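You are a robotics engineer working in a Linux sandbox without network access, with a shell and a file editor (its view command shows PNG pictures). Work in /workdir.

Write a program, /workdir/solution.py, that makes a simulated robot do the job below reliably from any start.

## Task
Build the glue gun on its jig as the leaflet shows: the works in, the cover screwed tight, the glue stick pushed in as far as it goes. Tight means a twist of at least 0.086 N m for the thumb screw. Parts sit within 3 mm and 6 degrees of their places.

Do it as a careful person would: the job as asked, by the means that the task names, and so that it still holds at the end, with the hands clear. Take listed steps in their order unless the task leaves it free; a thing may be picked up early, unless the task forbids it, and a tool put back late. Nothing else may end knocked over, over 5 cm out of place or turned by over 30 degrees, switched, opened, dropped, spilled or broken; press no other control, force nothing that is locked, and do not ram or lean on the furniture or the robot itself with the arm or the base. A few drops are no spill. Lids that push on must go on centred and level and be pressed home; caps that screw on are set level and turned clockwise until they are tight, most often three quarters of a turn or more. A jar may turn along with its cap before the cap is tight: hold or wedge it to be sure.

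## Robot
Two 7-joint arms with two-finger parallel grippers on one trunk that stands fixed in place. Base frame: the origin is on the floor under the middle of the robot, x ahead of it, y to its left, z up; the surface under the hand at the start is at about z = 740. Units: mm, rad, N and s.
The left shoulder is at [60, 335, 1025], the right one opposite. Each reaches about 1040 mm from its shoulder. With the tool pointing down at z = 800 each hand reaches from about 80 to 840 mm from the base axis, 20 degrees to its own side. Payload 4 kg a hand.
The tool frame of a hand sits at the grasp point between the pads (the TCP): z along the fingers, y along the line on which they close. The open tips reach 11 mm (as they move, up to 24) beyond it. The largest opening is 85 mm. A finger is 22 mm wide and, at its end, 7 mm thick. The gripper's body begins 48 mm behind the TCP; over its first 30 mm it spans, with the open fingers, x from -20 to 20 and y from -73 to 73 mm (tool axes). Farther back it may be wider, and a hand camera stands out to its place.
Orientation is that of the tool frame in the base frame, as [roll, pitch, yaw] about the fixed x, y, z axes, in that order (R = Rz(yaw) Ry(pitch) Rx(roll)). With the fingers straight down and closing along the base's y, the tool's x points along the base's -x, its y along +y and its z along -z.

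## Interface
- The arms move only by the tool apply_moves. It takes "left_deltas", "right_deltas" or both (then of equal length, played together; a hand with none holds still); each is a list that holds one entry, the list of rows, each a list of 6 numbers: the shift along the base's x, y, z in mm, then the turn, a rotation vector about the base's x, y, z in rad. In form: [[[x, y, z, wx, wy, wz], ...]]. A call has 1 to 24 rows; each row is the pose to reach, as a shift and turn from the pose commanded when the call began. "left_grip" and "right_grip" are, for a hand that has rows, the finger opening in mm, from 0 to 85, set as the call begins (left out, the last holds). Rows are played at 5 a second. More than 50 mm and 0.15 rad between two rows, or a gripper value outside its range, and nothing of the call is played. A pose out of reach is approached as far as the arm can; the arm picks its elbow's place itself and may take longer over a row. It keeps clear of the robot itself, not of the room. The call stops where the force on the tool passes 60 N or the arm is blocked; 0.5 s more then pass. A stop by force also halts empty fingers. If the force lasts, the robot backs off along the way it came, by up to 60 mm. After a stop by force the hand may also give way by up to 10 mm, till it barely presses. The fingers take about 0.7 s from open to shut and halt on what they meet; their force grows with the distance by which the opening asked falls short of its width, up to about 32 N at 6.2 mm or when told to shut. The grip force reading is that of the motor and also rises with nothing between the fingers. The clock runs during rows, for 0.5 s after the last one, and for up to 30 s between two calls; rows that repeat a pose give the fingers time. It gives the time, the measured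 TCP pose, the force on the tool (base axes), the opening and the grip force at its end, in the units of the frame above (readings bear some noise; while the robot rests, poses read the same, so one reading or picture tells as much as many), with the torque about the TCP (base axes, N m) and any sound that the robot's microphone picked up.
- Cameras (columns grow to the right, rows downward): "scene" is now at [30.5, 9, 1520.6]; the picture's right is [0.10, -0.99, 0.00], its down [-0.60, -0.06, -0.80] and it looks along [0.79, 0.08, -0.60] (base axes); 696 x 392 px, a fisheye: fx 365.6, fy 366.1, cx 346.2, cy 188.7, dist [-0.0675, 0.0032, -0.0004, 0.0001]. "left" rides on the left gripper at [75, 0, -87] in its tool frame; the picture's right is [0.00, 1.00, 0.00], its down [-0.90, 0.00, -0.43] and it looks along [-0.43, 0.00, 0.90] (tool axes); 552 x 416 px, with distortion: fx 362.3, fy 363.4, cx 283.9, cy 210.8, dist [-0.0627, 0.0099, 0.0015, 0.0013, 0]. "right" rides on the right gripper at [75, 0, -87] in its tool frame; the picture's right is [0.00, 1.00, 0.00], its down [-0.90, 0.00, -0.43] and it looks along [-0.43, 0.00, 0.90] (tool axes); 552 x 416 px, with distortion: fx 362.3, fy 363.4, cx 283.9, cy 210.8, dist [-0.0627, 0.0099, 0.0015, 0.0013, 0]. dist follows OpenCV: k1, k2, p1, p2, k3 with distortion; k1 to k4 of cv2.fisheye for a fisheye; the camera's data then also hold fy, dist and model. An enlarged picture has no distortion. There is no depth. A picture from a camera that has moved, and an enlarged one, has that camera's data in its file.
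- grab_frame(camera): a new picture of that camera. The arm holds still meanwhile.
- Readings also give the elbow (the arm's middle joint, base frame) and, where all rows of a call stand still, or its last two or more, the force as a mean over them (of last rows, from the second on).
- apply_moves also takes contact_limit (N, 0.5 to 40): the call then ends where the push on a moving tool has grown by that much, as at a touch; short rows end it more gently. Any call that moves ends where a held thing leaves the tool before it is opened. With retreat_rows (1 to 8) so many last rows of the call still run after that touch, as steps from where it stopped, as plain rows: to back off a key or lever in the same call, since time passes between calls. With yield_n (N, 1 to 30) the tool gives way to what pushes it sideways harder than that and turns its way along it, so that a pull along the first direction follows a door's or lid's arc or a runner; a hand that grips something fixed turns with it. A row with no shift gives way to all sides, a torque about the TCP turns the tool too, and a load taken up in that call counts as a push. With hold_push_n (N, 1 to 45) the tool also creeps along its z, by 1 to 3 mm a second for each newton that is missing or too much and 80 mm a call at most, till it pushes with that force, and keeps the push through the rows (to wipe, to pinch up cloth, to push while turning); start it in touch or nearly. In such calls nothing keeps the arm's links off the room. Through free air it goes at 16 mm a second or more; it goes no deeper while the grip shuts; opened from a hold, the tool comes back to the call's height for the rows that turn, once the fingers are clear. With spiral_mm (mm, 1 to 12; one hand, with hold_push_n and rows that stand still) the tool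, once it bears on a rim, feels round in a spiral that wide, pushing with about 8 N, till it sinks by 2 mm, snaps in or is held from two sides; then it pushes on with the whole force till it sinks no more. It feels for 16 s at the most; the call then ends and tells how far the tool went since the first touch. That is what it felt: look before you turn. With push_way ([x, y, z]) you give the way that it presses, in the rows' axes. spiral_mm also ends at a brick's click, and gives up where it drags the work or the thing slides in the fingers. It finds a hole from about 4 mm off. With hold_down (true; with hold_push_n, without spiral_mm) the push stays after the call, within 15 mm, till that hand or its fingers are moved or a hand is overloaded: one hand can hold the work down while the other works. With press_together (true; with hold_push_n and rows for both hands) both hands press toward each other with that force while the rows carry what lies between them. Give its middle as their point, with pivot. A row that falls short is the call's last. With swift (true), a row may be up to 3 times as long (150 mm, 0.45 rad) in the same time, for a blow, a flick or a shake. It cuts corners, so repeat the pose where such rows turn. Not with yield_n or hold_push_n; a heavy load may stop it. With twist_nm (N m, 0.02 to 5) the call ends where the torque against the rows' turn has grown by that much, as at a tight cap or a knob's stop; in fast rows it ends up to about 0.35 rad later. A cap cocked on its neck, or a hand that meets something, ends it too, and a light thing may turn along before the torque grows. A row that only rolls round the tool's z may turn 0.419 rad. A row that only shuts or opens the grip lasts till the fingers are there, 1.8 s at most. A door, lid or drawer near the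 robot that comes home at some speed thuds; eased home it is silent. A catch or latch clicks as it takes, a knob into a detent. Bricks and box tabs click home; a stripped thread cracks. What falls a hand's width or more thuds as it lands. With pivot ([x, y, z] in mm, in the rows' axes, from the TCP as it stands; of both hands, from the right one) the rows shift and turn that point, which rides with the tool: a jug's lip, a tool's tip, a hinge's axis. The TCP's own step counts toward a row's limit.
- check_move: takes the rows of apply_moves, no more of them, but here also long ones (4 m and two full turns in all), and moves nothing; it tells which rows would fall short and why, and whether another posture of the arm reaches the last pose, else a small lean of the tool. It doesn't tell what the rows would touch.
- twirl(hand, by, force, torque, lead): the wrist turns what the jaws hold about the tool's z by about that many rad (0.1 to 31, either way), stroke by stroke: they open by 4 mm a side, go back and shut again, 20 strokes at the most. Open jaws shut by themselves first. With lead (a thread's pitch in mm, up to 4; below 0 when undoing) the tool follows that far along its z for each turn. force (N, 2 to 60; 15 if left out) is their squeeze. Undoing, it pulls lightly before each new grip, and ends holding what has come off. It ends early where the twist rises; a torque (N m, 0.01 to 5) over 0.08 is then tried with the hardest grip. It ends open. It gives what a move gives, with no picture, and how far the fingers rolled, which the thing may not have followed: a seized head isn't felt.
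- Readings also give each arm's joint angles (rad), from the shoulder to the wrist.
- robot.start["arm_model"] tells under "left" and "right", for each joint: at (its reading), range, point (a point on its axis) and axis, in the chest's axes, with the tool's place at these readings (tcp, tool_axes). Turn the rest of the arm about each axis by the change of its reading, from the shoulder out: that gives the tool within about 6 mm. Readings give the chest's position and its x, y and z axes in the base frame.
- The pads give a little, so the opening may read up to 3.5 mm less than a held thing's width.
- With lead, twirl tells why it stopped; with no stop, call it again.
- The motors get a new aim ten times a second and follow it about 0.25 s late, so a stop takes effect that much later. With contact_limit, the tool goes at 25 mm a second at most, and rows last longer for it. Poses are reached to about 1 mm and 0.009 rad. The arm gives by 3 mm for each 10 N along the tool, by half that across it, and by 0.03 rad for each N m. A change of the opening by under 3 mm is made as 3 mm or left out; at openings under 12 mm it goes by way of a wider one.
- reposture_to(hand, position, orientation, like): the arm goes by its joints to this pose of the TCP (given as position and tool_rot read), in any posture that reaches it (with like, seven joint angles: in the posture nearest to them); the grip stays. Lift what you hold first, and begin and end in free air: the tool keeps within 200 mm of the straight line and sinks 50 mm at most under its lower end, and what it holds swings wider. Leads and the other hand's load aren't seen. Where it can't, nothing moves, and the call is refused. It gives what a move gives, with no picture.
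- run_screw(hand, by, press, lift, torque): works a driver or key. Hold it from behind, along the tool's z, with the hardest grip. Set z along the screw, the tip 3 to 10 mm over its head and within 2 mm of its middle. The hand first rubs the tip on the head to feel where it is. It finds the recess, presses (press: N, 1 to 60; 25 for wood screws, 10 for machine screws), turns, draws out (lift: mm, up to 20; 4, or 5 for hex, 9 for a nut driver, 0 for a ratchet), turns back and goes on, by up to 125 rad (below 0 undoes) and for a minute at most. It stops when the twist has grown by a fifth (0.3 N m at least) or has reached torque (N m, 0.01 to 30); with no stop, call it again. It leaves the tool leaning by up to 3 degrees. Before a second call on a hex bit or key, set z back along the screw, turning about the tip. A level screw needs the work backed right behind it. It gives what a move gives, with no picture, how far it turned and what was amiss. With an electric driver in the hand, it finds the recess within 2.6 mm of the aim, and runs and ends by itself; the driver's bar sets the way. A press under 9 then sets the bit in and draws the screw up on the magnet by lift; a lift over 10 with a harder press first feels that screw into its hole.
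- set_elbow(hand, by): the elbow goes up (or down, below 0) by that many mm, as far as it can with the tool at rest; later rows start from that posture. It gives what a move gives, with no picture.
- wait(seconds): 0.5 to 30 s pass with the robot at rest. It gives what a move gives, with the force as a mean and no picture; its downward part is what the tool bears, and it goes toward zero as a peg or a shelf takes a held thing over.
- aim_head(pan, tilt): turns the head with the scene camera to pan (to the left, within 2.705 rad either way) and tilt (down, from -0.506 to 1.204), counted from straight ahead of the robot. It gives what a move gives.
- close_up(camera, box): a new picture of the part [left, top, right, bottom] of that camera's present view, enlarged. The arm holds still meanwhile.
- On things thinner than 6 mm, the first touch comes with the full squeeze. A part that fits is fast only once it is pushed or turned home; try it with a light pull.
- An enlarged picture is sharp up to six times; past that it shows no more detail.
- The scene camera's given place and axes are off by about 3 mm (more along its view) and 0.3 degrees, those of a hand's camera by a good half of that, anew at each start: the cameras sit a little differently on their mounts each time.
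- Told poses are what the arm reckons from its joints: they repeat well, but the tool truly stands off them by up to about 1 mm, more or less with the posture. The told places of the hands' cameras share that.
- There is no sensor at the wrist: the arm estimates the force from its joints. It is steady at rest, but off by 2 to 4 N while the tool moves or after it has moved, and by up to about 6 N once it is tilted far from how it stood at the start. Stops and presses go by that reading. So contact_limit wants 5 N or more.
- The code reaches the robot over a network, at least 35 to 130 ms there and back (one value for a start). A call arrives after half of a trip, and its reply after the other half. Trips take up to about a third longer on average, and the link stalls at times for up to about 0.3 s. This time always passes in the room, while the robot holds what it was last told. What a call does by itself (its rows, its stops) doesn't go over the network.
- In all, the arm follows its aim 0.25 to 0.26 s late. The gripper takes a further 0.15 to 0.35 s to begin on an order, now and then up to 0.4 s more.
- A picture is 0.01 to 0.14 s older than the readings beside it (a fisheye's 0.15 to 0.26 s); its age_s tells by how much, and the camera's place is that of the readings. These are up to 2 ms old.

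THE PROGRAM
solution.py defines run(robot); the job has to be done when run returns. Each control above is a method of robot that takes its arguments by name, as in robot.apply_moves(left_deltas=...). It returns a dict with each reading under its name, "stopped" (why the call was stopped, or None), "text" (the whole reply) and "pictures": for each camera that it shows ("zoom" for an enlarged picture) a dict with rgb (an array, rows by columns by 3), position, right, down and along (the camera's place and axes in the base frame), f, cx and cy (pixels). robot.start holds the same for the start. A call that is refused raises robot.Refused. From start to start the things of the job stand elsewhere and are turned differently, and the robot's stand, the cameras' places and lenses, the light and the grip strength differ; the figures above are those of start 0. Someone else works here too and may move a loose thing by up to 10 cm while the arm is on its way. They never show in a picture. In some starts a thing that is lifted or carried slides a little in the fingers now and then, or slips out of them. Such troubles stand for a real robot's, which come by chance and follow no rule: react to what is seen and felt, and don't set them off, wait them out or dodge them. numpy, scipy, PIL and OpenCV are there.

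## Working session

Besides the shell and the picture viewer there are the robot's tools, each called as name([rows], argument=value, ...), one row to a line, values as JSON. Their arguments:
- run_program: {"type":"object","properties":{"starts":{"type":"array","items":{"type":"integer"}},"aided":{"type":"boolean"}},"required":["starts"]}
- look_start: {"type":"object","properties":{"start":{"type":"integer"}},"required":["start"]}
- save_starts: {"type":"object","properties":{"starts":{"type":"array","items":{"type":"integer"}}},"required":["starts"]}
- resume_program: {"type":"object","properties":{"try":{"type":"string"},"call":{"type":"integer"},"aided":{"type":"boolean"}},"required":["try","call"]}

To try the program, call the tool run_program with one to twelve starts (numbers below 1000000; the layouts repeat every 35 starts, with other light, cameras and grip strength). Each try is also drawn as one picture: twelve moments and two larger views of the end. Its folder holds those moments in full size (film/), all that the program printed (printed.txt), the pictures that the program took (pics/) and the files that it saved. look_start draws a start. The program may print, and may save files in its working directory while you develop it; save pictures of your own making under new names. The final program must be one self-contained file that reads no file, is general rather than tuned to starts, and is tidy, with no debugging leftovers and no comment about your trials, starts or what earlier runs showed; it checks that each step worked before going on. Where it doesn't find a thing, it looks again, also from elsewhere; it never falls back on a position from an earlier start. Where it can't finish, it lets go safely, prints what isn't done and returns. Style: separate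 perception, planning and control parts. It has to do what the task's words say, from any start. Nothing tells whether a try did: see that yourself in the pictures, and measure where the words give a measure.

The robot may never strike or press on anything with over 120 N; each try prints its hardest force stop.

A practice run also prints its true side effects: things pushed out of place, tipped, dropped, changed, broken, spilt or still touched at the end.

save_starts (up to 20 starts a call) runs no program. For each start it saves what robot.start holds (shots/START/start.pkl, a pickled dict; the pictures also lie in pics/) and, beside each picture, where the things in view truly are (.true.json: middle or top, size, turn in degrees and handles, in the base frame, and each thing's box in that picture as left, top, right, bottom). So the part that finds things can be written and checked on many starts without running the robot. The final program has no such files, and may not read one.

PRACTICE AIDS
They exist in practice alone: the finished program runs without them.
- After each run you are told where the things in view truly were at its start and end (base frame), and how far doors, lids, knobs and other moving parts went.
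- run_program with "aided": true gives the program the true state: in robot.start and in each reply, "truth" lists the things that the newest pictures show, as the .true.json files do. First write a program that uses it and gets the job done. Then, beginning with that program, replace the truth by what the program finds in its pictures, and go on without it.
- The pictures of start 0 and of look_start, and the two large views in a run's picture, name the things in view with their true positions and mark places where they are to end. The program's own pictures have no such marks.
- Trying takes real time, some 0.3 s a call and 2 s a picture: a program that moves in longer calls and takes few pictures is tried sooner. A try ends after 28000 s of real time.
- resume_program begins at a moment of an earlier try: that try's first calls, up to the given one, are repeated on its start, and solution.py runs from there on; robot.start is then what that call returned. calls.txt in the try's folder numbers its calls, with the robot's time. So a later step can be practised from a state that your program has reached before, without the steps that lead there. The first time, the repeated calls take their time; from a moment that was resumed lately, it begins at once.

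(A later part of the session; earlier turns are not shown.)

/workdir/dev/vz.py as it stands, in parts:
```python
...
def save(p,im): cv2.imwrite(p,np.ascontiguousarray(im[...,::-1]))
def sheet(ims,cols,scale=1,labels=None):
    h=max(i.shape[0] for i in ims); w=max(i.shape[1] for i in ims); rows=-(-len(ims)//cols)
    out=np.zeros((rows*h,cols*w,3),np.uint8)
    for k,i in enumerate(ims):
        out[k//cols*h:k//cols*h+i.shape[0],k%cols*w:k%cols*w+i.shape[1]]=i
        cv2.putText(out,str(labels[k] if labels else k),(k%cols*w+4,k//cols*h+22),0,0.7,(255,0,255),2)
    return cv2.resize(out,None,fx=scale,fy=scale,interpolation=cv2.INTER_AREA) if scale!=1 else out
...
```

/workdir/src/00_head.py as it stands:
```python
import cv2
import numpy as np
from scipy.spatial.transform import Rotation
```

```bash
cd /workdir && cat dev/base0.py dev/vz.py dev/fitlib.py
```

```text
import numpy as np, time, pickle, json
from scipy.spatial.transform import Rotation as Rot
def rv(v): return Rot.from_rotvec(v).as_matrix()
def lg(R): return Rot.from_matrix(R).as_rotvec()
DOWN=np.diag([-1.,1,-1])
def down(yaw=0,tilt=0):
    """yaw deg about base z; tilt deg about tool y (positive: camera goes up)"""
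    return rv([0,0,np.radians(yaw)])@DOWN@rv([0,np.radians(tilt),0])
CAM=np.array([75.,0,-87]); ALONG=np.array([-0.4312,0,0.9023])
class Arm:
    def __init__(s,robot,side):
        s.r=robot; s.side=side; s.last=robot.start; s.sync(robot.start)
    def sync(s,r):
        s.p=np.array(r[s.side+'_position'],float); s.R=Rot.from_euler('xyz',r[s.side+'_tool_rot']).as_matrix()
    def go(s,p,R=None,grip=None,step=40,hold=1,**kw):
        R=s.R if R is None else R; p=np.array(p,float)
        d=p-s.p; w=lg(R@s.R.T)
        n=int(max(1,np.ceil(np.linalg.norm(d)/step),np.ceil(np.linalg.norm(w)/0.14)))
        p0,R0=s.p.copy(),s.R.copy()
        fr=[(i+1)/n for i in range(n)]+[1]*hold
        for k in range(0,len(fr),24):
            rows=[list(p0+d*f-s.p)+list(lg(rv(w*f)@R0@s.R.T)) for f in fr[k:k+24]]
            a={s.side+'_deltas':[[[float(x) for x in r] for r in rows]]}
            if grip is not None: a[s.side+'_grip']=float(grip)
            t=time.time(); r=s.r.apply_moves(**a,**kw); s.dt=time.time()-t
            f=fr[k:k+24][-1]; s.p=p0+d*f; s.R=rv(w*f)@R0; s.last=r
            if r['stopped']: print('STOP',r['stopped']); s.sync(r); break
            if np.linalg.norm(np.array(r[s.side+'_position'])-s.p)>4: print('SHORT',s.err(),r['text'][:300]); s.sync(r); break
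        return r
    def err(s):
        r=s.last
        return np.round(np.array(r[s.side+'_position'])-s.p,2), np.round(lg(Rot.from_euler('xyz',r[s.side+'_tool_rot']).as_matrix()@s.R.T),4)
    def reach(s,p,R):
        sh=np.array([60,335 if s.side=='left' else -335,1025.]); return np.linalg.norm(p-R[:,2]*310-sh)
    def can_look(s,target,dist,yaw,tilt):
        R=down(yaw,tilt); return s.reach(np.array(target)-R@(CAM+ALONG*dist),R)<725
    def look(s,target,dist,yaw,tilt,**kw):
        R=down(yaw,tilt); return s.go(np.array(target)-R@(CAM+ALONG*dist),R,**kw)
def thing(r,name): return [t for t in r['truth'] if t['name']==name]
SHOTS=[]
def proj_raw(pic,P):
    q=np.array([pic['right'],pic['down'],pic['along']])@(np.array(P,float)-pic['position'])
    x,y=q[0]/q[2],q[1]/q[2]; r2=x*x+y*y; k=1-0.0627*r2+0.0099*r2*r2
    return 283.9+362.3*x*k,210.8+363.4*y*k,q[2]
def campose(A):
    r=A.last; p=np.array(r[A.side+'_position']); R=Rot.from_euler('xyz',r[A.side+'_tool_rot']).as_matrix()
    return dict(position=p+R@CAM,right=R@[0,1,0],down=R@[-0.9023,0,-0.4312],along=R@ALONG)
def zoom(A,P,half,tag):
    u,v,z=proj_raw(campose(A),P); h=362*half/z
    if not(0<u<552 and 0<v<416): return
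    box=[int(max(0,u-h*1.32)),int(max(0,v-h)),int(min(551,u+h*1.32)),int(min(415,v+h))]
    r=A.r.close_up(camera=A.side,box=box); keep(A,r['pictures']['zoom'],tag,r)
def frame(A,tag):
    r=A.r.grab_frame(camera=A.side); keep(A,r['pictures'][A.side],tag,r)
def keep(A,pic,tag,r):
    pic=dict(pic); l=A.last
    pic.update(tag=tag,side=A.side,tcp=l[A.side+'_position'],rpy=l[A.side+'_tool_rot'],width=l[A.side+'_width'],q=l[A.side+'_joint angles'],truth=r.get('truth'))
    SHOTS.append(pic)
def dump(): pickle.dump(SHOTS,open('shots.pkl','wb'))
import numpy as np, cv2, pickle
from scipy.spatial.transform import Rotation as Rot
def rv(v): return Rot.from_rotvec(v).as_matrix()
def lg(R): return Rot.from_matrix(R).as_rotvec()
def project(pic,P):
    q=(np.asarray(P,float)-pic['position'])@np.array([pic['right'],pic['down'],pic['along']]).T
    x,y=q[...,0]/q[...,2],q[...,1]/q[...,2]
    if pic.get('model')=='radial':
        k1,k2,p1,p2,k3=pic['dist']; r2=x*x+y*y; k=1+r2*(k1+r2*(k2+r2*k3))
        x,y=x*k+2*p1*x*y+p2*(r2+2*x*x),y*k+p1*(r2+2*y*y)+2*p2*x*y
    elif pic.get('model')=='fisheye':
        r=np.hypot(x,y)+1e-12; t=np.arctan(r); k=pic['dist']; s=t*(1+k[0]*t**2+k[1]*t**4+k[2]*t**6+k[3]*t**8)/r; x,y=x*s,y*s
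    return np.stack([pic['cx']+pic['f']*x,pic['cy']+pic.get('fy',pic['f'])*y],-1)
def rect(pic,O,ex,ey,w,h,res):
    """image col along ex, row along -ey; O = centre"""
    u,v=np.meshgrid((np.arange(w)-w/2)*res,(h/2-np.arange(h))*res)
    P=np.array(O,float)+u[...,None]*np.array(ex)+v[...,None]*np.array(ey)
    m=project(pic,P).astype(np.float32)
    return cv2.remap(pic['rgb'],m[...,0],m[...,1],cv2.INTER_CUBIC)
def save(p,im): cv2.imwrite(p,np.ascontiguousarray(im[...,::-1]))
def sheet(ims,cols,scale=1,labels=None):
    h=max(i.shape[0] for i in ims); w=max(i.shape[1] for i in ims); rows=-(-len(ims)//cols)
    out=np.zeros((rows*h,cols*w,3),np.uint8)
    for k,i in enumerate(ims):
        out[k//cols*h:k//cols*h+i.shape[0],k%cols*w:k%cols*w+i.shape[1]]=i
        cv2.putText(out,str(labels[k] if labels else k),(k%cols*w+4,k//cols*h+22),0,0.7,(255,0,255),2)
    return cv2.resize(out,None,fx=scale,fy=scale,interpolation=cv2.INTER_AREA) if scale!=1 else out
def grid(im,cx,cy,res,step=10,col=(0,0,255)):
    im=im.copy(); h,w=im.shape[:2]; ov=im.copy()
    for x in np.arange(np.ceil((cx-w/2*res)/step)*step,cx+w/2*res,step):
        u=int(round((x-cx)/res+w/2)); cv2.line(ov,(u,0),(u,h),col,1); cv2.putText(im,f'{x:.0f}',(u+2,12),0,0.45,(255,0,255),1); cv2.putText(ov,f'{x:.0f}',(u+2,12),0,0.45,(255,0,255),1)
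    for y in np.arange(np.ceil((cy-h/2*res)/step)*step,cy+h/2*res,step):
        v=int(round(h/2-(y-cy)/res)); cv2.line(ov,(0,v),(w,v),col,1); cv2.putText(im,f'{y:.0f}',(2,v-2),0,0.45,(255,0,255),1); cv2.putText(ov,f'{y:.0f}',(2,v-2),0,0.45,(255,0,255),1)
    return cv2.addWeighted(im,0.7,ov,0.3,0)
def mosaic(pics,O,ex,ey,w,h,res):
    acc=np.zeros((h,w,3),np.uint8); best=np.full((h,w),1e9)
    u,v=np.meshgrid((np.arange(w)-w/2)*res,(h/2-np.arange(h))*res)
    P=np.array(O,float)+u[...,None]*np.array(ex)+v[...,None]*np.array(ey)
    for p in pics:
        m=project(p,P).astype(np.float32); im=cv2.remap(p['rgb'],m[...,0],m[...,1],cv2.INTER_CUBIC)
        H,W=p['rgb'].shape[:2]; d=np.maximum(abs(m[...,0]/W-.5),abs(m[...,1]/H-.5)); d=np.where(d<0.495,d+(p['f']<500),1e10)
        k=d<best; acc[k]=im[k]; best[k]=d[k]
    return acc
import sys,glob,pickle
exec(open('/workdir/src/00_head.py').read()); exec(open('/workdir/src/10_geometry.py').read())
import vz
from scipy.ndimage import gaussian_filter1d
import scipy.sparse as sp
def campose(p): 
    R=np.array([p['right'],p['down'],p['along']]).T; u,_,v=np.linalg.svd(R); return pose(u@v,p['position'])
def toolpose(p): return pose(Rotation.from_euler('xyz',p['rpy']).as_matrix(),p['tcp'])
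def proj(p,q):
    pp=dict(p,position=np.zeros(3),right=X,down=Y,along=Z); return vz.project(pp,q)
def measure(p,uv,n,L,tol=None,minG=2.0):
    if 'img' not in p: p['img']=cv2.GaussianBlur(p['rgb'].astype(np.float32),(0,0),0.6)
    s=np.arange(-L-3,L+3.01,0.5); t=np.c_[-n[:,1],n[:,0]]; prof=0
    for k in (-2,-1,0,1,2):
        m=(uv[:,None]+n[:,None]*s[None,:,None]+t[:,None]*k*(1 if p['f']>600 else .5)).astype(np.float32)
        prof=prof+cv2.remap(p['img'],m[...,0],m[...,1],cv2.INTER_LINEAR,borderMode=cv2.BORDER_REPLICATE)/5
    g=np.linalg.norm(gaussian_filter1d(prof,1.6,axis=1,order=1),axis=2)*2
    pk=(g[:,1:-1]>g[:,:-2])&(g[:,1:-1]>=g[:,2:])&(abs(s[1:-1])<=L)&(g[:,1:-1]>minG)
    sc=np.where(pk,np.sqrt(g[:,1:-1])*np.exp(-.5*(s[1:-1]/(L*.7))**2),0); j=sc.argmax(1)+1; i=np.arange(len(uv))
    a,b,c=g[i,j-1],g[i,j],g[i,j+1]; off=s[j]+.25*(a-c)/np.minimum(a-2*b+c,-1e-6)
    return off,np.where(sc.max(1)>0,b,0)
def sight(shape,T,p,occ=None):
    """T: model->camera"""
    eye=inverse(T)[:3,3]; H,W=p['rgb'].shape[:2]
    def keep(P):
        q=apply(T,P); uv=proj(p,q); return (q[:,2]>20)&(uv[:,0]>4)&(uv[:,0]<W-5)&(uv[:,1]>4)&(uv[:,1]<H-5)&(np.hypot(q[:,0],q[:,1])<1.2*q[:,2])
    idx,P,side,out=shape.contour(eye,keep)
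    if occ is not None and len(idx):
        k=~occ(apply(T,P)); idx,P,side,out=idx[k],P[k],side[k],out[k]
    uv=proj(p,apply(T,P)); t=unit(proj(p,apply(T,P+unit(shape.span[shape.edge[idx]])*.1))-uv); n=np.c_[-t[:,1],t[:,0]]
    return idx,P,uv,n,out
def draw(p,shape,T,scale=1,occ=None):
    im=cv2.resize(p['rgb'],None,fx=scale,fy=scale,interpolation=cv2.INTER_CUBIC); idx,P,uv,n,out=sight(shape,T,p,occ)
    for u,o in zip((uv+.5)*scale-.5,out): cv2.circle(im,(int(u[0]*16),int(u[1]*16)),14,(255,0,0) if o else (0,0,255),-1,cv2.LINE_AA,4)
    return im
def bundle(build,par,free,pics,Ts,groups,mm_list,prior_view=(0.5,0.002),occ=None,verbose=True,psig=3.0,minG=2.0,outline_w=1.0,lock=''):
    """Ts: state dict: obj[g] world poses, mount{side}, view{g}; groups: per pic (objkey, viewkey)"""
    par=dict(par); p0=dict(par)
    okeys=sorted({g[0] for g in groups}); vkeys=sorted({g[1] for g in groups}); mkeys=sorted({p.get('mk',p['side']) for p in pics})
    for v in vkeys: Ts.setdefault(('v',v),np.zeros(6))
    for m in mkeys: Ts.setdefault(('m',m),np.zeros(6))
    keys=[('o',o) for o in okeys]+[('m',m) for m in mkeys]+[('v',v) for v in vkeys]; col={k:len(free)+6*i for i,k in enumerate(keys)}; N=len(free)+6*len(keys)
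    def cam(p,g,dm=0,dv=0):
        m=Ts[('m',p.get('mk',p['side']))]+dm; v=Ts[('v',g[1])]+dv
        C=campose(p)@pose(rot(m[3:]),m[:3]); c=np.array(p['tcp'])
        return shift(*c)@pose(rot(v[3:]),v[:3])@shift(*-c)@C
    def rel(p,g,do=np.zeros(6),dm=0,dv=0): return inverse(cam(p,g,dm,dv))@nudged(Ts[('o',g[0])],do)
    for mm in mm_list:
        sh=build(par); var=[build(dict(par,**{k:par[k]+1e-3})) for k in free]
        A=np.zeros((N,N)); b=np.zeros(N); allr=[]
        for p,g in zip(pics,groups):
            T=rel(p,g); idx,P,uv,n,out=sight(sh,T,p,(lambda q:occ(p,q)) if occ else None)
            if len(idx)<5: continue
            pxmm=p['f']/np.median(apply(T,P)[:,2]); off,G=measure(p,uv,n,max(2,mm*pxmm),minG=minG)
            r=off/pxmm; sig=max(0.04,0.3/pxmm); w=np.minimum(G/15,1)/(1+(r/max(mm*.3,sig*1.5))**2)/sig**2/10*np.where(out,outline_w,1)
            eye=inverse(T)[:3,3]; e,f=sh.edge[idx],sh.fraction[idx]
            d=lambda TT,PP,h: ((proj(p,apply(TT,PP))-uv)*n).sum(1)/pxmm/h
            J=[d(T,v.edge_points(eye,e,f)[0],1e-3) for v in var]; J=[np.where(abs(j)<30,j,0) for j in J]; cols=list(range(len(free)))
            for key,nm in ((('o',g[0]),'do'),(('m',p.get('mk',p['side'])),'dm'),(('v',g[1]),'dv')):
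                for k in range(6):
                    J.append(d(rel(p,g,**{nm:np.eye(6)[k]*1e-5}),P,1e-5)); cols.append(col[key]+k)
            J=np.array(J).T; A[np.ix_(cols,cols)]+=J.T@(J*w[:,None]); b[cols]+=J.T@(w*r); allr.append(r[G>minG])
        for i,k in enumerate(free): A[i,i]+=1/psig**2; b[i]+=(p0[k]-par[k])/psig**2
        for key in keys:
            s={'o':(100,1),'m':(2,.005),'v':prior_view}[key[0]]; w=np.repeat(1/np.array(s,float)**2,3); c=col[key]
            if key[0] in lock: A[c:c+6,c:c+6]+=np.eye(6)*1e13; continue
            A[c:c+6,c:c+6]+=np.diag(w)
            if key[0]!='o': b[c:c+6]-=w*Ts[key]
        x=np.linalg.solve(A,b); sd=np.sqrt(np.diag(np.linalg.inv(A)))
        for i,k in enumerate(free): par[k]+=x[i]
        for key in keys:
            c=col[key]; Ts[key]=nudged(Ts[key],x[c:c+6]) if key[0]=='o' else Ts[key]+x[c:c+6]
        allr=np.concatenate(allr)
        if verbose: print(mm,len(allr),'med',np.median(abs(allr)).round(3),flush=True)
    return par,dict(zip(free,sd)),rel
def viewkeys(pics): return [(p['side'],tuple(p['tcp']),tuple(p['rpy'])) for p in pics]
def corrected(pics,Ts):
    out=[]
    for p,vk in zip(pics,viewkeys(pics)):
        m=Ts[('m',p.get('mk',p['side']))]; v=Ts.get(('v',vk),np.zeros(6)); C=campose(p)@pose(rot(m[3:]),m[:3]); c=np.array(p['tcp']); C=shift(*c)@pose(rot(v[3:]),v[:3])@shift(*-c)@C
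        out.append(dict(p,position=C[:3,3],right=C[:3,0],down=C[:3,1],along=C[:3,2]))
    return out
def section(pics,F,xr,zr,half,res=0.1):
    """edges parallel to F's y; returns map rows z (top first), cols x"""
    xs=np.arange(*xr,res); zs=np.arange(zr[1],zr[0],-res); acc=np.zeros((len(zs),len(xs))); cnt=acc.copy()
    for p in pics:
        H,W=p['rgb'].shape[:2]; im=cv2.GaussianBlur(p['rgb'].astype(np.float32),(0,0),.8); gx,gy=cv2.Sobel(im,-1,1,0)/8,cv2.Sobel(im,-1,0,1)/8; g=0; ok=True
        for y in np.linspace(-half,half,5):
            P=apply(F,np.stack(np.broadcast_arrays(xs[None],y,zs[:,None]),-1)); m=vz.project(p,P).astype(np.float32); t=unit(vz.project(p,P+F[:3,1]*.1)-m)
            ok=ok&(m[...,0]>2)&(m[...,0]<W-3)&(m[...,1]>2)&(m[...,1]<H-3)
            g=g+(cv2.remap(gx,m[...,0],m[...,1],1)*-t[...,1:]+cv2.remap(gy,m[...,0],m[...,1],1)*t[...,:1])/5
        acc+=np.where(ok,np.log(1+np.linalg.norm(g,axis=2)/.7),0); cnt+=ok
    im=cv2.applyColorMap(np.clip(acc/(cnt+1)*110,0,255).astype(np.uint8),cv2.COLORMAP_BONE)[...,::-1].copy()
    return vz.grid(im,(xr[0]+xr[1])/2,(zr[0]+zr[1])/2,res,5,(255,0,0))
```

View /workdir/start0/pics/000_scene.png

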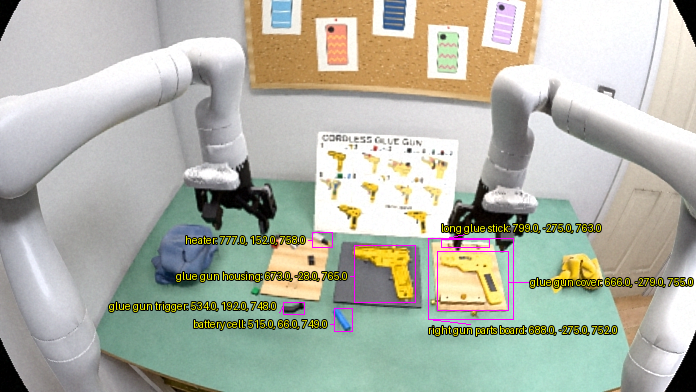

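```bash
cd /workdir && ls shots/0 shots/0/pics; ls runs/005_start0 runs/005_start0/pics | head -50; cat dev/fit_housing.py dev/fit_parts.py dev/fit_right.py dev/fit_fing.py
```

```text
shots/0:
pics
start.pkl

shots/0/pics:
000_left.json
000_left.png
000_left.true.json
000_right.json
000_right.png
000_right.true.json
000_scene.json
000_scene.png
000_scene.true.json
runs/005_start0:
calls.txt
film
film.png
pics
printed.txt
solution.py

runs/005_start0/pics:
000_left.json
000_left.png
000_right.json
000_right.png
000_scene.json
000_scene.png
002_left.json
002_left.png
010_zoom.json
010_zoom.png
013_zoom.json
013_zoom.png
from fitlib import *
np.set_printoptions(precision=3,suppress=True,linewidth=150)
S=pickle.load(open('../data/h13.pkl','rb'))
OUT=[(-83.5,-14),(-58,-21),(-36,-21),(-20.5,-41),(21,-41),(41,-151),(48,-157),(80,-151),(83.5,-144),(63.5,-35),(71,-18),(71,13),(63,21),(-58,21),(-83.5,14)]
par=dict(floor=4.5,wall=15.3,t=2.2,rt=2,boss=25.5,bd=9.5,hd=4.4,pinx=-4,piny=-31,pinh=22,pind=4.6,b0x=-26,b0y=-21,b1x=28,b1y=14,b2x=62.4,b2y=-141,r=0.45,ang=10)
for i,(x,y) in enumerate(OUT): par[f'x{i}']=x; par[f'y{i}']=y
PK=dict(heater=(-61,0,37,21,12.3),sleeve=(-28,0,19,19,10.7),carr=(4,0,17,23,10.7),guide=(53,0,23,19,10.7),pilot=(23,-21,12,12,10.7),switch=(46,-24,19,13,10.7),cell=(48.5,-72,19.5,66,14.5),charge=(58,-121,21,11,10.7))
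for k,v in PK.items():
    for n,x in zip('xylwh',v): par[k+n]=x
par['heatere']=7
def build(p):
    O=np.array([(p[f'x{i}'],p[f'y{i}']) for i in range(15)]); so=[]; r=p['r']; Yc='y'
    def wall(a,b,z0,z1,t,r):
        d=b-a; L=np.linalg.norm(d); return box((0,L),(0,t),(z0,z1),Yc,r,shift(*a)@turn(Z,np.degrees(np.arctan2(d[1],d[0]))))
    for ids in ([0,1,2,13,14],[2,3,4,9,10,11,12,13],[4,5,6,7,8,9]): so.append(prism(O[ids],0,p['floor'],Yc,r))
    for i in range(15):
        a,b=O[i],O[(i+1)%15]
        if i==3: continue
        if i in (10,14):
            s=1 if i==10 else -1
            so+=[wall(a,np.array([a[0],-s*(5 if i==10 else 8.)]),p['floor']-.5,p['wall'],p['t'],r),wall(np.array([b[0],s*(5 if i==10 else 8.)]),b,p['floor']-.5,p['wall'],p['t'],r)]
        else: so.append(wall(a,b,p['floor']-.5,p['wall'],p['t'],r))
    for k in PK:
        F=shift(p[k+'x'],p[k+'y'])@turn(Z,p['ang'] if k in('cell','charge') else 0); l,w,t=p[k+'l']/2,p[k+'w']/2,p['rt']; z=(p['floor']-1,p[k+'h']); ze=(z[0],p['heatere']) if k=='heater' else z
        so+=[box((-l,l),(w,w+t),z,Yc,r,F),box((-l,l),(-w-t,-w),z,Yc,r,F),box((l,l+t),(-w-t,w+t),ze,Yc,r,F),box((-l-t,-l),(-w-t,w+t),ze,Yc,r,F)]
    marks=[]
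    for i in range(3):
        x,y=p[f'b{i}x'],p[f'b{i}y']; so.append(rod((x,y,1),(x,y,p['boss']),p['bd'],Yc)); marks.append(hole((x,y,p['boss']),Z,p['hd']))
    so.append(rod((p['pinx'],p['piny'],1),(p['pinx'],p['piny'],p['pinh']),p['pind'],Yc))
    return Shape(so,marks)
if __name__=='__main__':
    Ts,_=pickle.load(open('../data/hcal.pkl','rb')); S=corrected(S,Ts); Ts={('o',0):shift(689.6,-28.35,752.8)@turn(Z,-90)}
    groups=[(0,v) for v in viewkeys(S)]
    full=[i for i,p in enumerate(S) if p['f']<400]
    occ=lambda p,q:(q[:,1]/q[:,2]>0.13)&(abs(q[:,0]/q[:,2])>0.28)
    free=[k for k in par if k not in('b0x','b0y','b1x','b1y','b2y','boss','r')]
    par,sd,rel=bundle(build,par,free,S,Ts,groups,[1.5,1.5,1.2,1.2,1,1,1,.7,.7],occ=occ,prior_view=(1e-4,1e-6),lock='om')
    free=[k for k in par if k not in('sleevey','sleevex','guidey','boss','r')]
    par,sd,rel=bundle(build,par,free,S,Ts,groups,[.7,.5,.5,.4,.4],occ=occ,prior_view=(.1,3e-4),lock='m')
    print({k:round(float(v),2) for k,v in par.items()}); print(Ts[('o',0)],Ts[('m','right')])
    print(np.array([v for k,v in Ts.items() if k[0]=='v']).std(0)*[1,1,1,1e3,1e3,1e3])
    pickle.dump((par,Ts),open('../data/hfit.pkl','wb'))
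    sh=build(par); idx=[5,21,25,39]
    vz.save('/tmp/a.png',vz.sheet([draw(S[i],sh,rel(S[i],groups[i]),1.3) for i in idx],2,1,idx))
from fitlib import *
np.set_printoptions(precision=3,suppress=True,linewidth=150)
S=pickle.load(open('../data/p13.pkl','rb'))
def blk(l,w,h,r,F,z=0): return box((-l/2,l/2),(-w/2,w/2),(z-h/2,z+h/2),'c',r,F)
def P(p,n):
    return shift(p[n+'X'],p[n+'Y'],p[n+'Z'])@turn(Z,p[n+'A']*3)
def R(F,a,b,*k,**kw): return rod(apply(F,a),apply(F,b),*k,**kw)
def H(F,c,n,d): return hole(apply(F,c),F[:3,:3]@n,d)
def part(p,n):
    F=P(p,n); g=lambda k:p[n+'_'+k]
    if n in('sleeve','carr','guide'):
        if n=='guide': F=F@turn(X,90)
        return [blk(g('l'),g('w'),g('h'),g('r'),F)],[H(F,(s*g('l')/2,0,g('hz')),X*s,g('hd')) for s in(1,-1)]
    if n=='charge': return [blk(g('l'),g('w'),g('h'),g('r'),F)],[]
    if n=='switch': return [blk(g('l'),g('w'),g('h'),g('r'),F,g('h')/2),box((g('o')-g('a')/2,g('o')+g('a')/2),(-g('b')/2,g('b')/2),(g('h')-2,g('t')),'c',g('r2'),F)],[]
    if n=='pilot': return [blk(g('l'),g('l'),g('h'),g('r'),F,g('h')/2),R(F,(0,0,g('h')-1),(0,0,g('c')),g('d'),'c'),R(F,(0,0,g('c')),(0,0,g('t')),g('d'),'c',end_diameter=g('d2'))],[]
    if n=='cell': return [R(F,(0,-g('l')/2,0),(0,g('l')/2,0),g('d'),'c',g('r'))],[H(F,(0,s*g('l')/2,0),Y*s,g('hd')) for s in(1,-1)]
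    if n=='heater': return [blk(g('l'),g('w'),g('h'),g('r'),F),R(F,(-17,0,0),(g('a'),0,0),g('d'),'c'),R(F,(g('a'),0,0),(g('b'),0,0),g('d'),'c',end_diameter=g('d2')),R(F,(g('b'),0,0),(g('c'),0,0),g('d3'),'c',end_diameter=g('d4'))],[]
    if n=='trigger':
        F=F@turn(X,g('rx')*3)@turn(Y,g('ry')*3); V=np.array([(g(f'x{i}'),g(f'y{i}')) for i in range(7)])
        return [R(F,(0,0,-g('h')/2),(0,0,g('h')/2),g('d'),'c'),prism(V[[0,6,2,1]],g('z0'),g('z1'),'c',g('r'),F),prism(V[[6,5,4,3,2]],g('z0'),g('z1'),'c',g('r'),F)],[H(F,(0,0,g('h')/2),Z,g('hd'))]
par={}
def add(n,x,y,z,a,/,**k):
    par.update({n+'X':x,n+'Y':y,n+'Z':z,n+'A':a/3}); par.update({n+'_'+q:v for q,v in k.items()})
add('sleeve',710,253,758,56,l=18,w=18,h=20,r=1,hz=0,hd=13); add('carr',633,221,758,-95,l=16,w=22,h=20,r=1,hz=0,hd=13); add('guide',642,120,749,-169,l=22,w=18,h=20,r=1,hz=0,hd=13)
add('charge',618,260,757,-87,l=20,w=10,h=18,r=.8); add('switch',527,279,748,-19,l=18,w=12,h=14,r=.8,a=7,b=6,t=28,r2=.6,o=0); add('pilot',676,289,748,64,l=11,h=19,r=.8,c=25.5,t=27,d=5,d2=2.5)
add('cell',491,131,749,-127,l=65,d=18,r=.6,hd=12)
c=apply(shift(683,193,758)@turn(Z,-95),(16.5,0,0)); add('heater',*c,-95,l=36,w=20,h=20,r=2,a=-33,b=-41,c=-51,d=14,d2=9,d3=9,d4=2.4)
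c=apply(shift(555,183,757)@turn(Z,-95),(-5.3,21.5,0)); add('trigger',*c,-95,rx=.7,ry=0,h=18,d=13,hd=5.9,z0=-7,z1=7,r=.8)
for i,(x,y) in enumerate([(-3,-2),(3.3,-2),(16.3,-21),(13,-47),(3.8,-50),(-1.5,-45),(3.8,-26.8)]): par[f'trigger_x{i}']=x; par[f'trigger_y{i}']=y
def builder(names):
    def b(p):
        so=[];ma=[]
        for n in names: a,m=part(p,n); so+=a; ma+=m
        return Shape(so,ma,1.0)
    return b
if __name__=='__main__':
    names=['sleeve','carr','guide','charge','switch','pilot','cell']
    pics=[p for p in S if p['tag'] in names]; Ts={('o',0):np.eye(4)}; groups=[(0,v) for v in viewkeys(pics)]
    free=[n+k for n in names for k in 'XYZA']
    par,sd,rel=bundle(builder(names),par,[],pics,Ts,groups,[4,4,3,3,2,2],prior_view=(1e-3,1e-6),lock='o',minG=4,outline_w=3)
    par,sd,rel=bundle(builder(names),par,free,pics,Ts,groups,[2,1.5,1.5,1,1],prior_view=(.05,1e-4),lock='o',minG=4,outline_w=3)
    print(Ts[('m','left')])
    names+=['heater','trigger']; pics=[p for p in S if p['tag'] in names]; groups=[(0,v) for v in viewkeys(pics)]
    free=[k for k in par if k not in('triggerA','trigger_y0','trigger_y1','switch_r2')]
    par,sd,rel=bundle(builder(names),par,free,pics,Ts,groups,[2,2,1.5,1.5,1,1,.7,.7,.5,.5],prior_view=(.1,3e-4),lock='o',minG=3,outline_w=2,psig=1)
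    for n in names: print(n,{k[len(n):]:round(float(v)*(3 if k[-1]=='A' else 1),2) for k,v in par.items() if k.startswith(n)})
    print(Ts[('m','left')],np.array([v for k,v in Ts.items() if k[0]=='v']).std(0)*[1,1,1,1e3,1e3,1e3])
    pickle.dump((par,Ts),open('../data/pfit.pkl','wb')); sh=builder(names)(par)
    idx=[47,48,63,53,70,56,57,50,59]; ims=[]
    for i in idx: j=[k for k,p in enumerate(pics) if p is S[i]][0]; ims.append(draw(S[i],sh,rel(S[i],groups[j])))
    vz.save('/tmp/a.png',vz.sheet(ims,3,1,idx))
from fitlib import *
from fit_parts import R,H,P
np.set_printoptions(precision=3,suppress=True,linewidth=150)
S=pickle.load(open('../data/p13.pkl','rb')); T0,_=pickle.load(open('../data/hcal.pkl','rb'))
O=np.array([(-84,-14),(-58,-22),(-36,-22),(-20,-42),(22,-42),(42,-150),(48,-156),(80,-150),(83,-143),(64,-36),(72,-20),(72,14),(64,22),(-58,22),(-84,14)],float)
def rectm(F,x,y,l,w,z,a=0): 
    return Mark(apply(F@shift(x,y,z)@turn(Z,a),[(-l/2,-w/2,0),(l/2,-w/2,0),(l/2,w/2,0),(-l/2,w/2,0)]),F[:3,2])
def part(p,n):
    F=P(p,n); g=lambda k:p[n+'_'+k]
    if n=='cover':
        c=O.mean(0); so=[prism(O[ids],-g('h'),0,'c',0,F) for ids in ([0,1,2,13,14],[13,2,9,10,11,12],[2,3,4,9],[4,5,6,7,8,9])]
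        ma=[H(F,(g(f'b{i}x'),g(f'b{i}y'),0),Z,g('hd')) for i in range(3)]+[H(F,(g('px'),g('py'),0),Z,g('pd')),rectm(F,g('sx'),g('sy'),g('sl'),g('sw'),0),rectm(F,g('lx'),g('ly'),g('ll'),g('lw'),0),rectm(F,g('gx'),g('gy'),g('gl'),g('gw'),0,g('ga'))]
        ma+=[rectm(F,g('vx')+g('vs')*i,g('vy'),g('vl'),g('vw'),0,g('va')*3) for i in range(5)]
        return so,ma
    if n in('s2','s3'):
        F=F@turn(Y,90); g=lambda k:p['s_'+k]
        return [R(F,(0,0,0),(0,0,g('h')),g('D'),'c',g('r')),R(F,(0,0,1),(0,0,-g('l')),g('d'),'c',g('r2'))],[]
    if n=='stick': return [R(F,(-g('l')/2,0,0),(g('l')/2,0,0),g('d'),'c',g('r'))],[]
    if n=='board':
        so=[box((-g('l')/2,g('l')/2),(-g('w')/2,g('w')/2),(-g('h'),0),'c',.5,F),box((g('x0'),g('x1')),(g('y0'),g('y1')),(-1,g('t')),'c',.3,F)]
        for x in (g('c0'),g('c1')):
            so+=[box((x-g('cl')/2,x+g('cl')/2),(g('cy')-g('cw')/2,g('cy')+g('cw')/2),(-1,g('ch')),'c',.3,F)]
            so+=[box((x-g('cl')/2,x+g('cl')/2),(g('cy')+s*g('do')-g('dw')/2,g('cy')+s*g('do')+g('dw')/2),(0,g('dh')),'c',.3,F) for s in(1,-1)]
        return so,[H(F,(g('hx')+45*i,g('hy'),g('t')),Z,g('hd')) for i in (1,2)]
par={}
def add(n,x,y,z,a,/,**k):
    par.update({n+'X':x,n+'Y':y,n+'Z':z,n+'A':a/3}); par.update({n+'_'+q:v for q,v in k.items()})
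c=apply(shift(617+67,-281,763.5)@turn(Z,-88),(-1.6,.6,0))
add('cover',*c,-88,h=15,hd=5.2,b0x=-26,b0y=-21.5,b1x=28,b1y=13.5,b2x=62.4,b2y=-141.6,px=23.5,py=-21,pd=8.6,sx=47,sy=-24,sl=11,sw=11,lx=-10,ly=4,ll=40,lw=13,gx=52.5,gy=-87,gl=24,gw=66,ga=10.5,vx=-70,vs=6,vy=0,vl=2,vw=16,va=-5)
c=apply(shift(474,-315,748.6)@turn(Z,-58),(-2,0,0)); add('s3',*c,122)
c=apply(shift(615,-165,748.6)@turn(Z,-163),(-2,0,0)); add('s2',*c,17)
par.update(s_h=9,s_D=15.8,s_r=1,s_l=14,s_d=3.7,s_r2=1)
add('stick',750,-273,763.6,-88,l=150,d=7,r=.7)
add('board',639,-277,748.5,-88,l=200,w=250,h=8,x0=-90,x1=25,y0=-108,y1=-82,t=16,c0=-45,c1=45,cl=10,cy=111,cw=22,ch=12,do=5.7,dw=4,dh=16,hx=-75,hy=-95,hd=5.4)
def builder(names):
    def b(p):
        so=[];ma=[]
        for n in names: a,m=part(p,n); so+=a; ma+=m
        return Shape(so,ma,1.5)
    return b
names=['cover','s2','s3','stick','board']
pics=[p for p in S if p['tag'] in 's2 s3 c1 c2 c3 k1 k2 rack rf'.split()]; Ts={('o',0):np.eye(4),('m','right'):T0[('m','right')]}; groups=[(0,v) for v in viewkeys(pics)]
occ=lambda p,q:(q[:,1]/q[:,2]>0.13)&(abs(q[:,0]/q[:,2])>0.28)
free=[k for k in par if k not in ('board_l','board_w')]
par,sd,rel=bundle(builder(names),par,free,pics,Ts,groups,[3,3,2,2,1.5,1.5,1,1,.7,.7,.5],prior_view=(.1,3e-4),lock='om',minG=3,outline_w=1,psig=1,occ=occ,verbose=False)
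for n in names+['s_']: print(n,{k[len(n):]:round(float(v)*(3 if k[-1]=='A' else 1),2) for k,v in par.items() if k.startswith(n)})
sh=builder(names)(par); idx=[121,130,122,147,127,141]; ims=[]
for i in idx: j=[k for k,p in enumerate(pics) if p is S[i]][0]; ims.append(draw(S[i],sh,rel(S[i],groups[j])))
vz.save('/tmp/a.png',vz.sheet(ims,3,.9,idx))
from fitlib import *
import fitlib
from scipy.optimize import least_squares
np.set_printoptions(precision=3,suppress=True,linewidth=150)
S=pickle.load(open('../data/p13.pkl','rb')); T0,_=pickle.load(open('../data/hcal.pkl','rb')); _,T1=pickle.load(open('../data/pfit.pkl','rb'))
C=[p for p in corrected(S[:32],{('m','right'):T0[('m','right')],('m','left'):T1[('m','left')]}) if p['tag']=='fz' and p['width']>5]
for p in C: p['img']=cv2.GaussianBlur(255*(p['rgb'].astype(np.float32)/255)**float(sys.argv[1]),(0,0),0.6)
par=dict(tip=24.4,L=57.15,w0=4.9,hw=11,cr=5.5,t=6.5,e=0,back=12,bw=7.5,bt=12.3,gl=0,gr=0)
def build(p,w,side):
    w=w+p['g'+side[0]]; tip=p['tip']-p['L']+np.sqrt(p['L']**2-(w/2-p['w0'])**2); a=np.linspace(0,np.pi/2,6); c=p['cr']; h=p['hw']
    arc=np.c_[h-c+c*np.cos(a),-c+c*np.sin(a)]; ol=np.vstack([[(-h,-37.5),(h,-37.5)],arc,arc[::-1]*[-1,1]]); so=[]
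    for s in (1,-1):
        F=shift(0,0,tip)@turn(X,90); y=sorted([s*w/2,s*(w/2+p['t'])]); so.append(prism(ol,*y,'pad',0,F))
        so.append(box((-p['bw'],p['bw']),sorted([s*(w/2+1),s*(w/2+p['bt'])]),(tip-45,tip-p['back']-5),'back'))
    return Shape(so,[],1.0),tip
names=[k for k in par if k not in('hw','gl','e','back','bw','bt')]; x=np.r_[[par[k] for k in names],np.zeros(12)]; x0=x.copy()
def TT(x,p):
    m=x[len(names):][:6] if p['side']=='left' else x[len(names):][6:]
    return inverse(campose(p))@toolpose(p)@pose(rot(m[3:]*1e-3),m[:3])
for mm in (1.2,1,.6,.4,.3,.2):
    obs=[]; P_=dict(par,**dict(zip(names,x)))
    for p in C:
        sh,tip=build(P_,p['width'],p['side']); T=TT(x,p); idx,P,uv,n,out=sight(sh,T,p); k=(sh.owner[sh.edge[idx]]%2==0)&(P[:,2]>tip-30)&(sh.fraction[idx]>=0)
        idx,P,uv,n=idx[k],P[k],uv[k],n[k]; pm=p['f']/np.median(apply(T,P)[:,2]); off,G=measure(p,uv,n,max(2,mm*pm),minG=1); k=G>1
        obs.append((sh.edge[idx[k]],sh.fraction[idx[k]],(uv+n*off[:,None])[k],n[k],pm,np.sqrt(np.minimum(G[k]/15,1))))
    def res(x,pp=False):
        P_=dict(par,**dict(zip(names,x))); r=[]
        for p,(e,f,m,n,pm,w) in zip(C,obs):
            sh,_=build(P_,p['width'],p['side']); T=TT(x,p); r.append(((proj(p,apply(T,sh.edge_points(inverse(T)[:3,3],e,f)[0]))-m)*n).sum(1)/pm/(mm/4)*w)
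        if pp: print([(p['width'],round(float(np.median(abs(a))*mm/4),3)) for p,a in zip(C,r)])
        return np.r_[np.concatenate(r),(x-x0)[:len(names)]/2,x[len(names):]/np.tile([.2,.2,.2,.5,.5,.5],2)]
    xs=x.copy(); x=xs+least_squares(lambda d:res(xs+d),x*0,loss='cauchy',max_nfev=5,diff_step=None).x
res(x,1); print({k:round(float(v),2) for k,v in zip(names,x)},x[len(names):])
P_=dict(par,**dict(zip(names,x)))
vz.save('/tmp/a.png',vz.sheet([draw(p,build(P_,p['width'],p['side'])[0],TT(x,p)) for p in (C[0],C[5],C[9])],3,.9))
```

```bash
cd /workdir && ls runs/*/pics | head -120 | tr '\n' ' '; python -c "
import pickle,sys
sys.path.insert(0,'dev')
import vz
S=pickle.load(open('data/h13.pkl','rb'))
print([(i,p['tag'],int(p['f'])) for i,p in enumerate(S)])
S=pickle.load(open('data/p13.pkl','rb'))
print([(i,p['tag'],int(p['f'])) for i,p in enumerate(S)])
print(S[0].keys())
"
```

```text
runs/002_start1/pics: 000_left.json 000_left.png 000_right.json 000_right.png 000_scene.json 000_scene.png  runs/003_start0/pics: 000_left.json 000_left.png 000_right.json 000_right.png 000_scene.json 000_scene.png 001_zoom.json 001_zoom.png 002_zoom.json 002_zoom.png 003_zoom.json 003_zoom.png 004_zoom.json 004_zoom.png 005_zoom.json 005_zoom.png 006_zoom.json 006_zoom.png 007_zoom.json 007_zoom.png 008_zoom.json 008_zoom.png  runs/005_start0/pics: 000_left.json 000_left.png 000_right.json 000_right.png 000_scene.json 000_scene.png 002_left.json 002_left.png 010_zoom.json 010_zoom.png 013_zoom.json 013_zoom.png  runs/006_start0/pics: 000_left.json 000_left.png 000_right.json 000_right.png 000_scene.json 000_scene.png 003_right.json 003_right.png 006_right.json 006_right.png 007_zoom.json 007_zoom.png 008_zoom.json 008_zoom.png 009_zoom.json 009_zoom.png 010_zoom.json 010_zoom.png 012_right.json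 012_right.png 013_zoom.json 013_zoom.png 014_zoom.json 014_zoom.png 015_zoom.json 015_zoom.png 016_zoom.json 016_zoom.png 019_right.json 019_right.png 020_zoom.json 020_zoom.png 021_zoom.json 021_zoom.png 022_zoom.json 022_zoom.png 023_zoom.json 023_zoom.png 025_right.json 025_right.png 026_zoom.json 026_zoom.png 027_zoom.json 027_zoom.png 028_zoom.json 028_zoom.png 031_right.json 031_right.png 032_zoom.json 032_zoom.png 033_zoom.json 033_zoom.png 035_right.json 035_right.png 036_zoom.json 036_zoom.png 037_zoom.json 037_zoom.png 038_zoom.json 038_zoom.png 041_right.json 041_right.png 042_zoom.json 042_zoom.png 043_zoom.json 043_zoom.png 045_right.json 045_right.png 046_zoom.json 046_zoom.png 047_zoom.json 047_zoom.png  [(0, 'h', 362), (1, 'hf', 362), (2, 'hz', 1372), (3, 'hz', 1376), (4, 'hz', 1519), (5, 'hz', 1529), (6, 'hf', 362), (7, 'hz', 1386), (8, 'hz', 1390), (9, 'hz', 1513), (10, 'hz', 1521), (11, 'hf', 362), (12, 'hz', 1440), (13, 'hz', 1435), (14, 'hz', 1479), (15, 'hz', 1474), (16, 'hf', 362), (17, 'hz', 1309), (18, 'hz', 1318), (19, 'hz', 1312), (20, 'hf', 362), (21, 'hz', 1200), (22, 'hz', 1431), (23, 'hf', 362), (24, 'hz', 1447), (25, 'hz', 1317), (26, 'hz', 1161), (27, 'hf', 362), (28, 'hz', 1330), (29, 'hz', 1284), (30, 'hf', 362), (31, 'hz', 1405), (32, 'hz', 1322), (33, 'hz', 1207), (34, 'hf', 362), (35, 'hz', 1379), (36, 'hz', 1238), (37, 'hf', 362), (38, 'hz', 1255), (39, 'hz', 1311), (40, 'hz', 1357), (41, 'hf', 362), (42, 'hz', 1380), (43, 'hz', 1248), (44, 'hf', 362), (45, 'hz', 1445), (46, 'hz', 1317), (47, 'hz', 1169), (48, 'hf', 362), (49, 'hz', 1329), (50, 'hz', 1284), (51, 'hf', 362), (52, 'hz', 1198), (53, 'hz', 1311), (54, 'hz', 1414), (55, 'hf', 362), (56, 'hz', 1240), (57, 'hz', 1389)]
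[(0, 'f', 362), (1, 'fz', 1041), (2, 'fz', 1050), (3, 'f', 362), (4, 'fz', 1063), (5, 'fz', 1061), (6, 'f', 362), (7, 'fz', 721), (8, 'f', 362), (9, 'fz', 850), (10, 'f', 362), (11, 'fz', 1031), (12, 'f', 362), (13, 'fz', 1238), (14, 'f', 362), (15, 'fz', 1765), (16, 'f', 362), (17, 'fz', 1046), (18, 'fz', 1049), (19, 'f', 362), (20, 'fz', 1063), (21, 'fz', 1068), (22, 'f', 362), (23, 'fz', 721), (24, 'f', 362), (25, 'fz', 850), (26, 'f', 362), (27, 'fz', 1031), (28, 'f', 362), (29, 'fz', 1238), (30, 'f', 362), (31, 'fz', 1765), (32, 'lf', 362), (33, 'heater', 1399), (34, 'sleeve', 2478), (35, 'carr', 2224), (36, 'pilot', 2331), (37, 'lf', 362), (38, 'carr', 2370), (39, 'guide', 2449), (40, 'charge', 2305), (41, 'lf', 362), (42, 'trigger', 1525), (43, 'switch', 2284), (44, 'lf', 362), (45, 'cell', 1320), (46, 'lf', 362), (47, 'heater', 1409), (48, 'sleeve', 2653), (49, 'carr', 2023), (50, 'pilot', 2317), (51, 'lf', 362), (52, 'carr', 2398), (53, 'guide', 2499), (54, 'charge', 2255), (55, 'lf', 362), (56, 'trigger', 1602), (57, 'switch', 2308), (58, 'lf', 362), (59, 'cell', 1298), (60, 'lf', 362), (61, 'heater', 1205), (62, 'sleeve', 2474), (63, 'carr', 2245), (64, 'pilot', 2699), (65, 'lf', 362), (66, 'carr', 2591), (67, 'guide', 1917), (68, 'charge', 2842), (69, 'lf', 362), (70, 'trigger', 1362), (71, 'switch', 2782), (72, 'lf', 362), (73, 'cell', 1299), (74, 'lf', 362), (75, 'heater', 1333), (76, 'sleeve', 2352), (77, 'carr', 2449), (78, 'pilot', 2463), (79, 'lf', 362), (80, 'carr', 2425), (81, 'guide', 2236), (82, 'charge', 2485), (83, 'lf', 362), (84, 'trigger', 1414), (85, 'switch', 2428), (86, 'lf', 362), (87, 'cell', 1335), (88, 'lf', 362), (89, 'trigger', 1366), (90, 'switch', 2300), (91, 'lf', 362), (92, 'cell', 1372), (93, 'lf', 362), (94, 'heater', 1586), (95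, 'sleeve', 2286), (96, 'carr', 2505), (97, 'pilot', 2025), (98, 'lf', 362), (99, 'carr', 2155), (100, 'guide', 2887), (101, 'charge', 1849), (102, 'lf', 362), (103, 'trigger', 1604), (104, 'switch', 1833), (105, 'lf', 362), (106, 'cell', 1370), (107, 'rf', 362), (108, 'c1', 1170), (109, 'c2', 1168), (110, 'k1', 1966), (111, 'k2', 1954), (112, 'rf', 362), (113, 's1', 2182), (114, 's2', 2579), (115, 'rack', 737), (116, 'rf', 362), (117, 's3', 2293), (118, 'c3', 1085), (119, 'rf', 362), (120, 'c1', 1152), (121, 'c2', 1151), (122, 'k1', 2224), (123, 'k2', 2230), (124, 'rf', 362), (125, 's1', 2097), (126, 's2', 2805), (127, 'rack', 696), (128, 'rf', 362), (129, 's3', 1995), (130, 'c3', 1179), (131, 'rf', 362), (132, 'c1', 1044), (133, 'c2', 1297), (134, 'k1', 1550), (135, 'k2', 2192), (136, 'rf', 362), (137, 's1', 2312), (138, 's2', 2192), (139, 'rack', 885), (140, 'rf', 362), (141, 's3', 2370), (142, 'c3', 1085), (143, 'rf', 362), (144, 'c1', 1139), (145, 'c2', 1222), (146, 'k1', 1644), (147, 'k2', 1838), (148, 'rf', 362), (149, 's1', 2343), (150, 's2', 2289), (151, 'rack', 824), (152, 'rf', 362), (153, 's3', 2544), (154, 'c3', 1010), (155, 'rf', 362), (156, 's1', 2492), (157, 's2', 2072), (158, 'rack', 839), (159, 'rf', 362), (160, 's3', 2847), (161, 'c3', 904), (162, 'rf', 362), (163, 'c1', 1316), (164, 'c2', 1062), (165, 'k1', 2158), (166, 'k2', 1505), (167, 'rf', 362), (168, 's1', 2253), (169, 's2', 2676), (170, 'rack', 656), (171, 'rf', 362), (172, 's3', 2446), (173, 'c3', 992)]
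dict_keys(['position', 'right', 'down', 'along', 'f', 'cx', 'cy', 'fy', 'dist', 'model', 'age_s', 'rgb', 'tag', 'side', 'tcp', 'rpy', 'width', 'q', 'truth'])
```

```bash
cd /workdir && python -c "
import pickle,sys,cv2
sys.path.insert(0,'dev')
import vz
S=pickle.load(open('data/h13.pkl','rb'))
P=pickle.load(open('data/p13.pkl','rb'))
vz.save('/tmp/a.png',vz.sheet([S[0]['rgb'],S[16]['rgb'],S[21]['rgb'],P[32]['rgb'],P[60]['rgb'],P[119]['rgb']],3))
ims=[cv2.imread(f'runs/003_start0/pics/00{i}_zoom.png')[...,::-1] for i in range(1,9)]
vz.save('/tmp/b.png',vz.sheet(ims,4,0.6))
"
```

```text
(no output)
```

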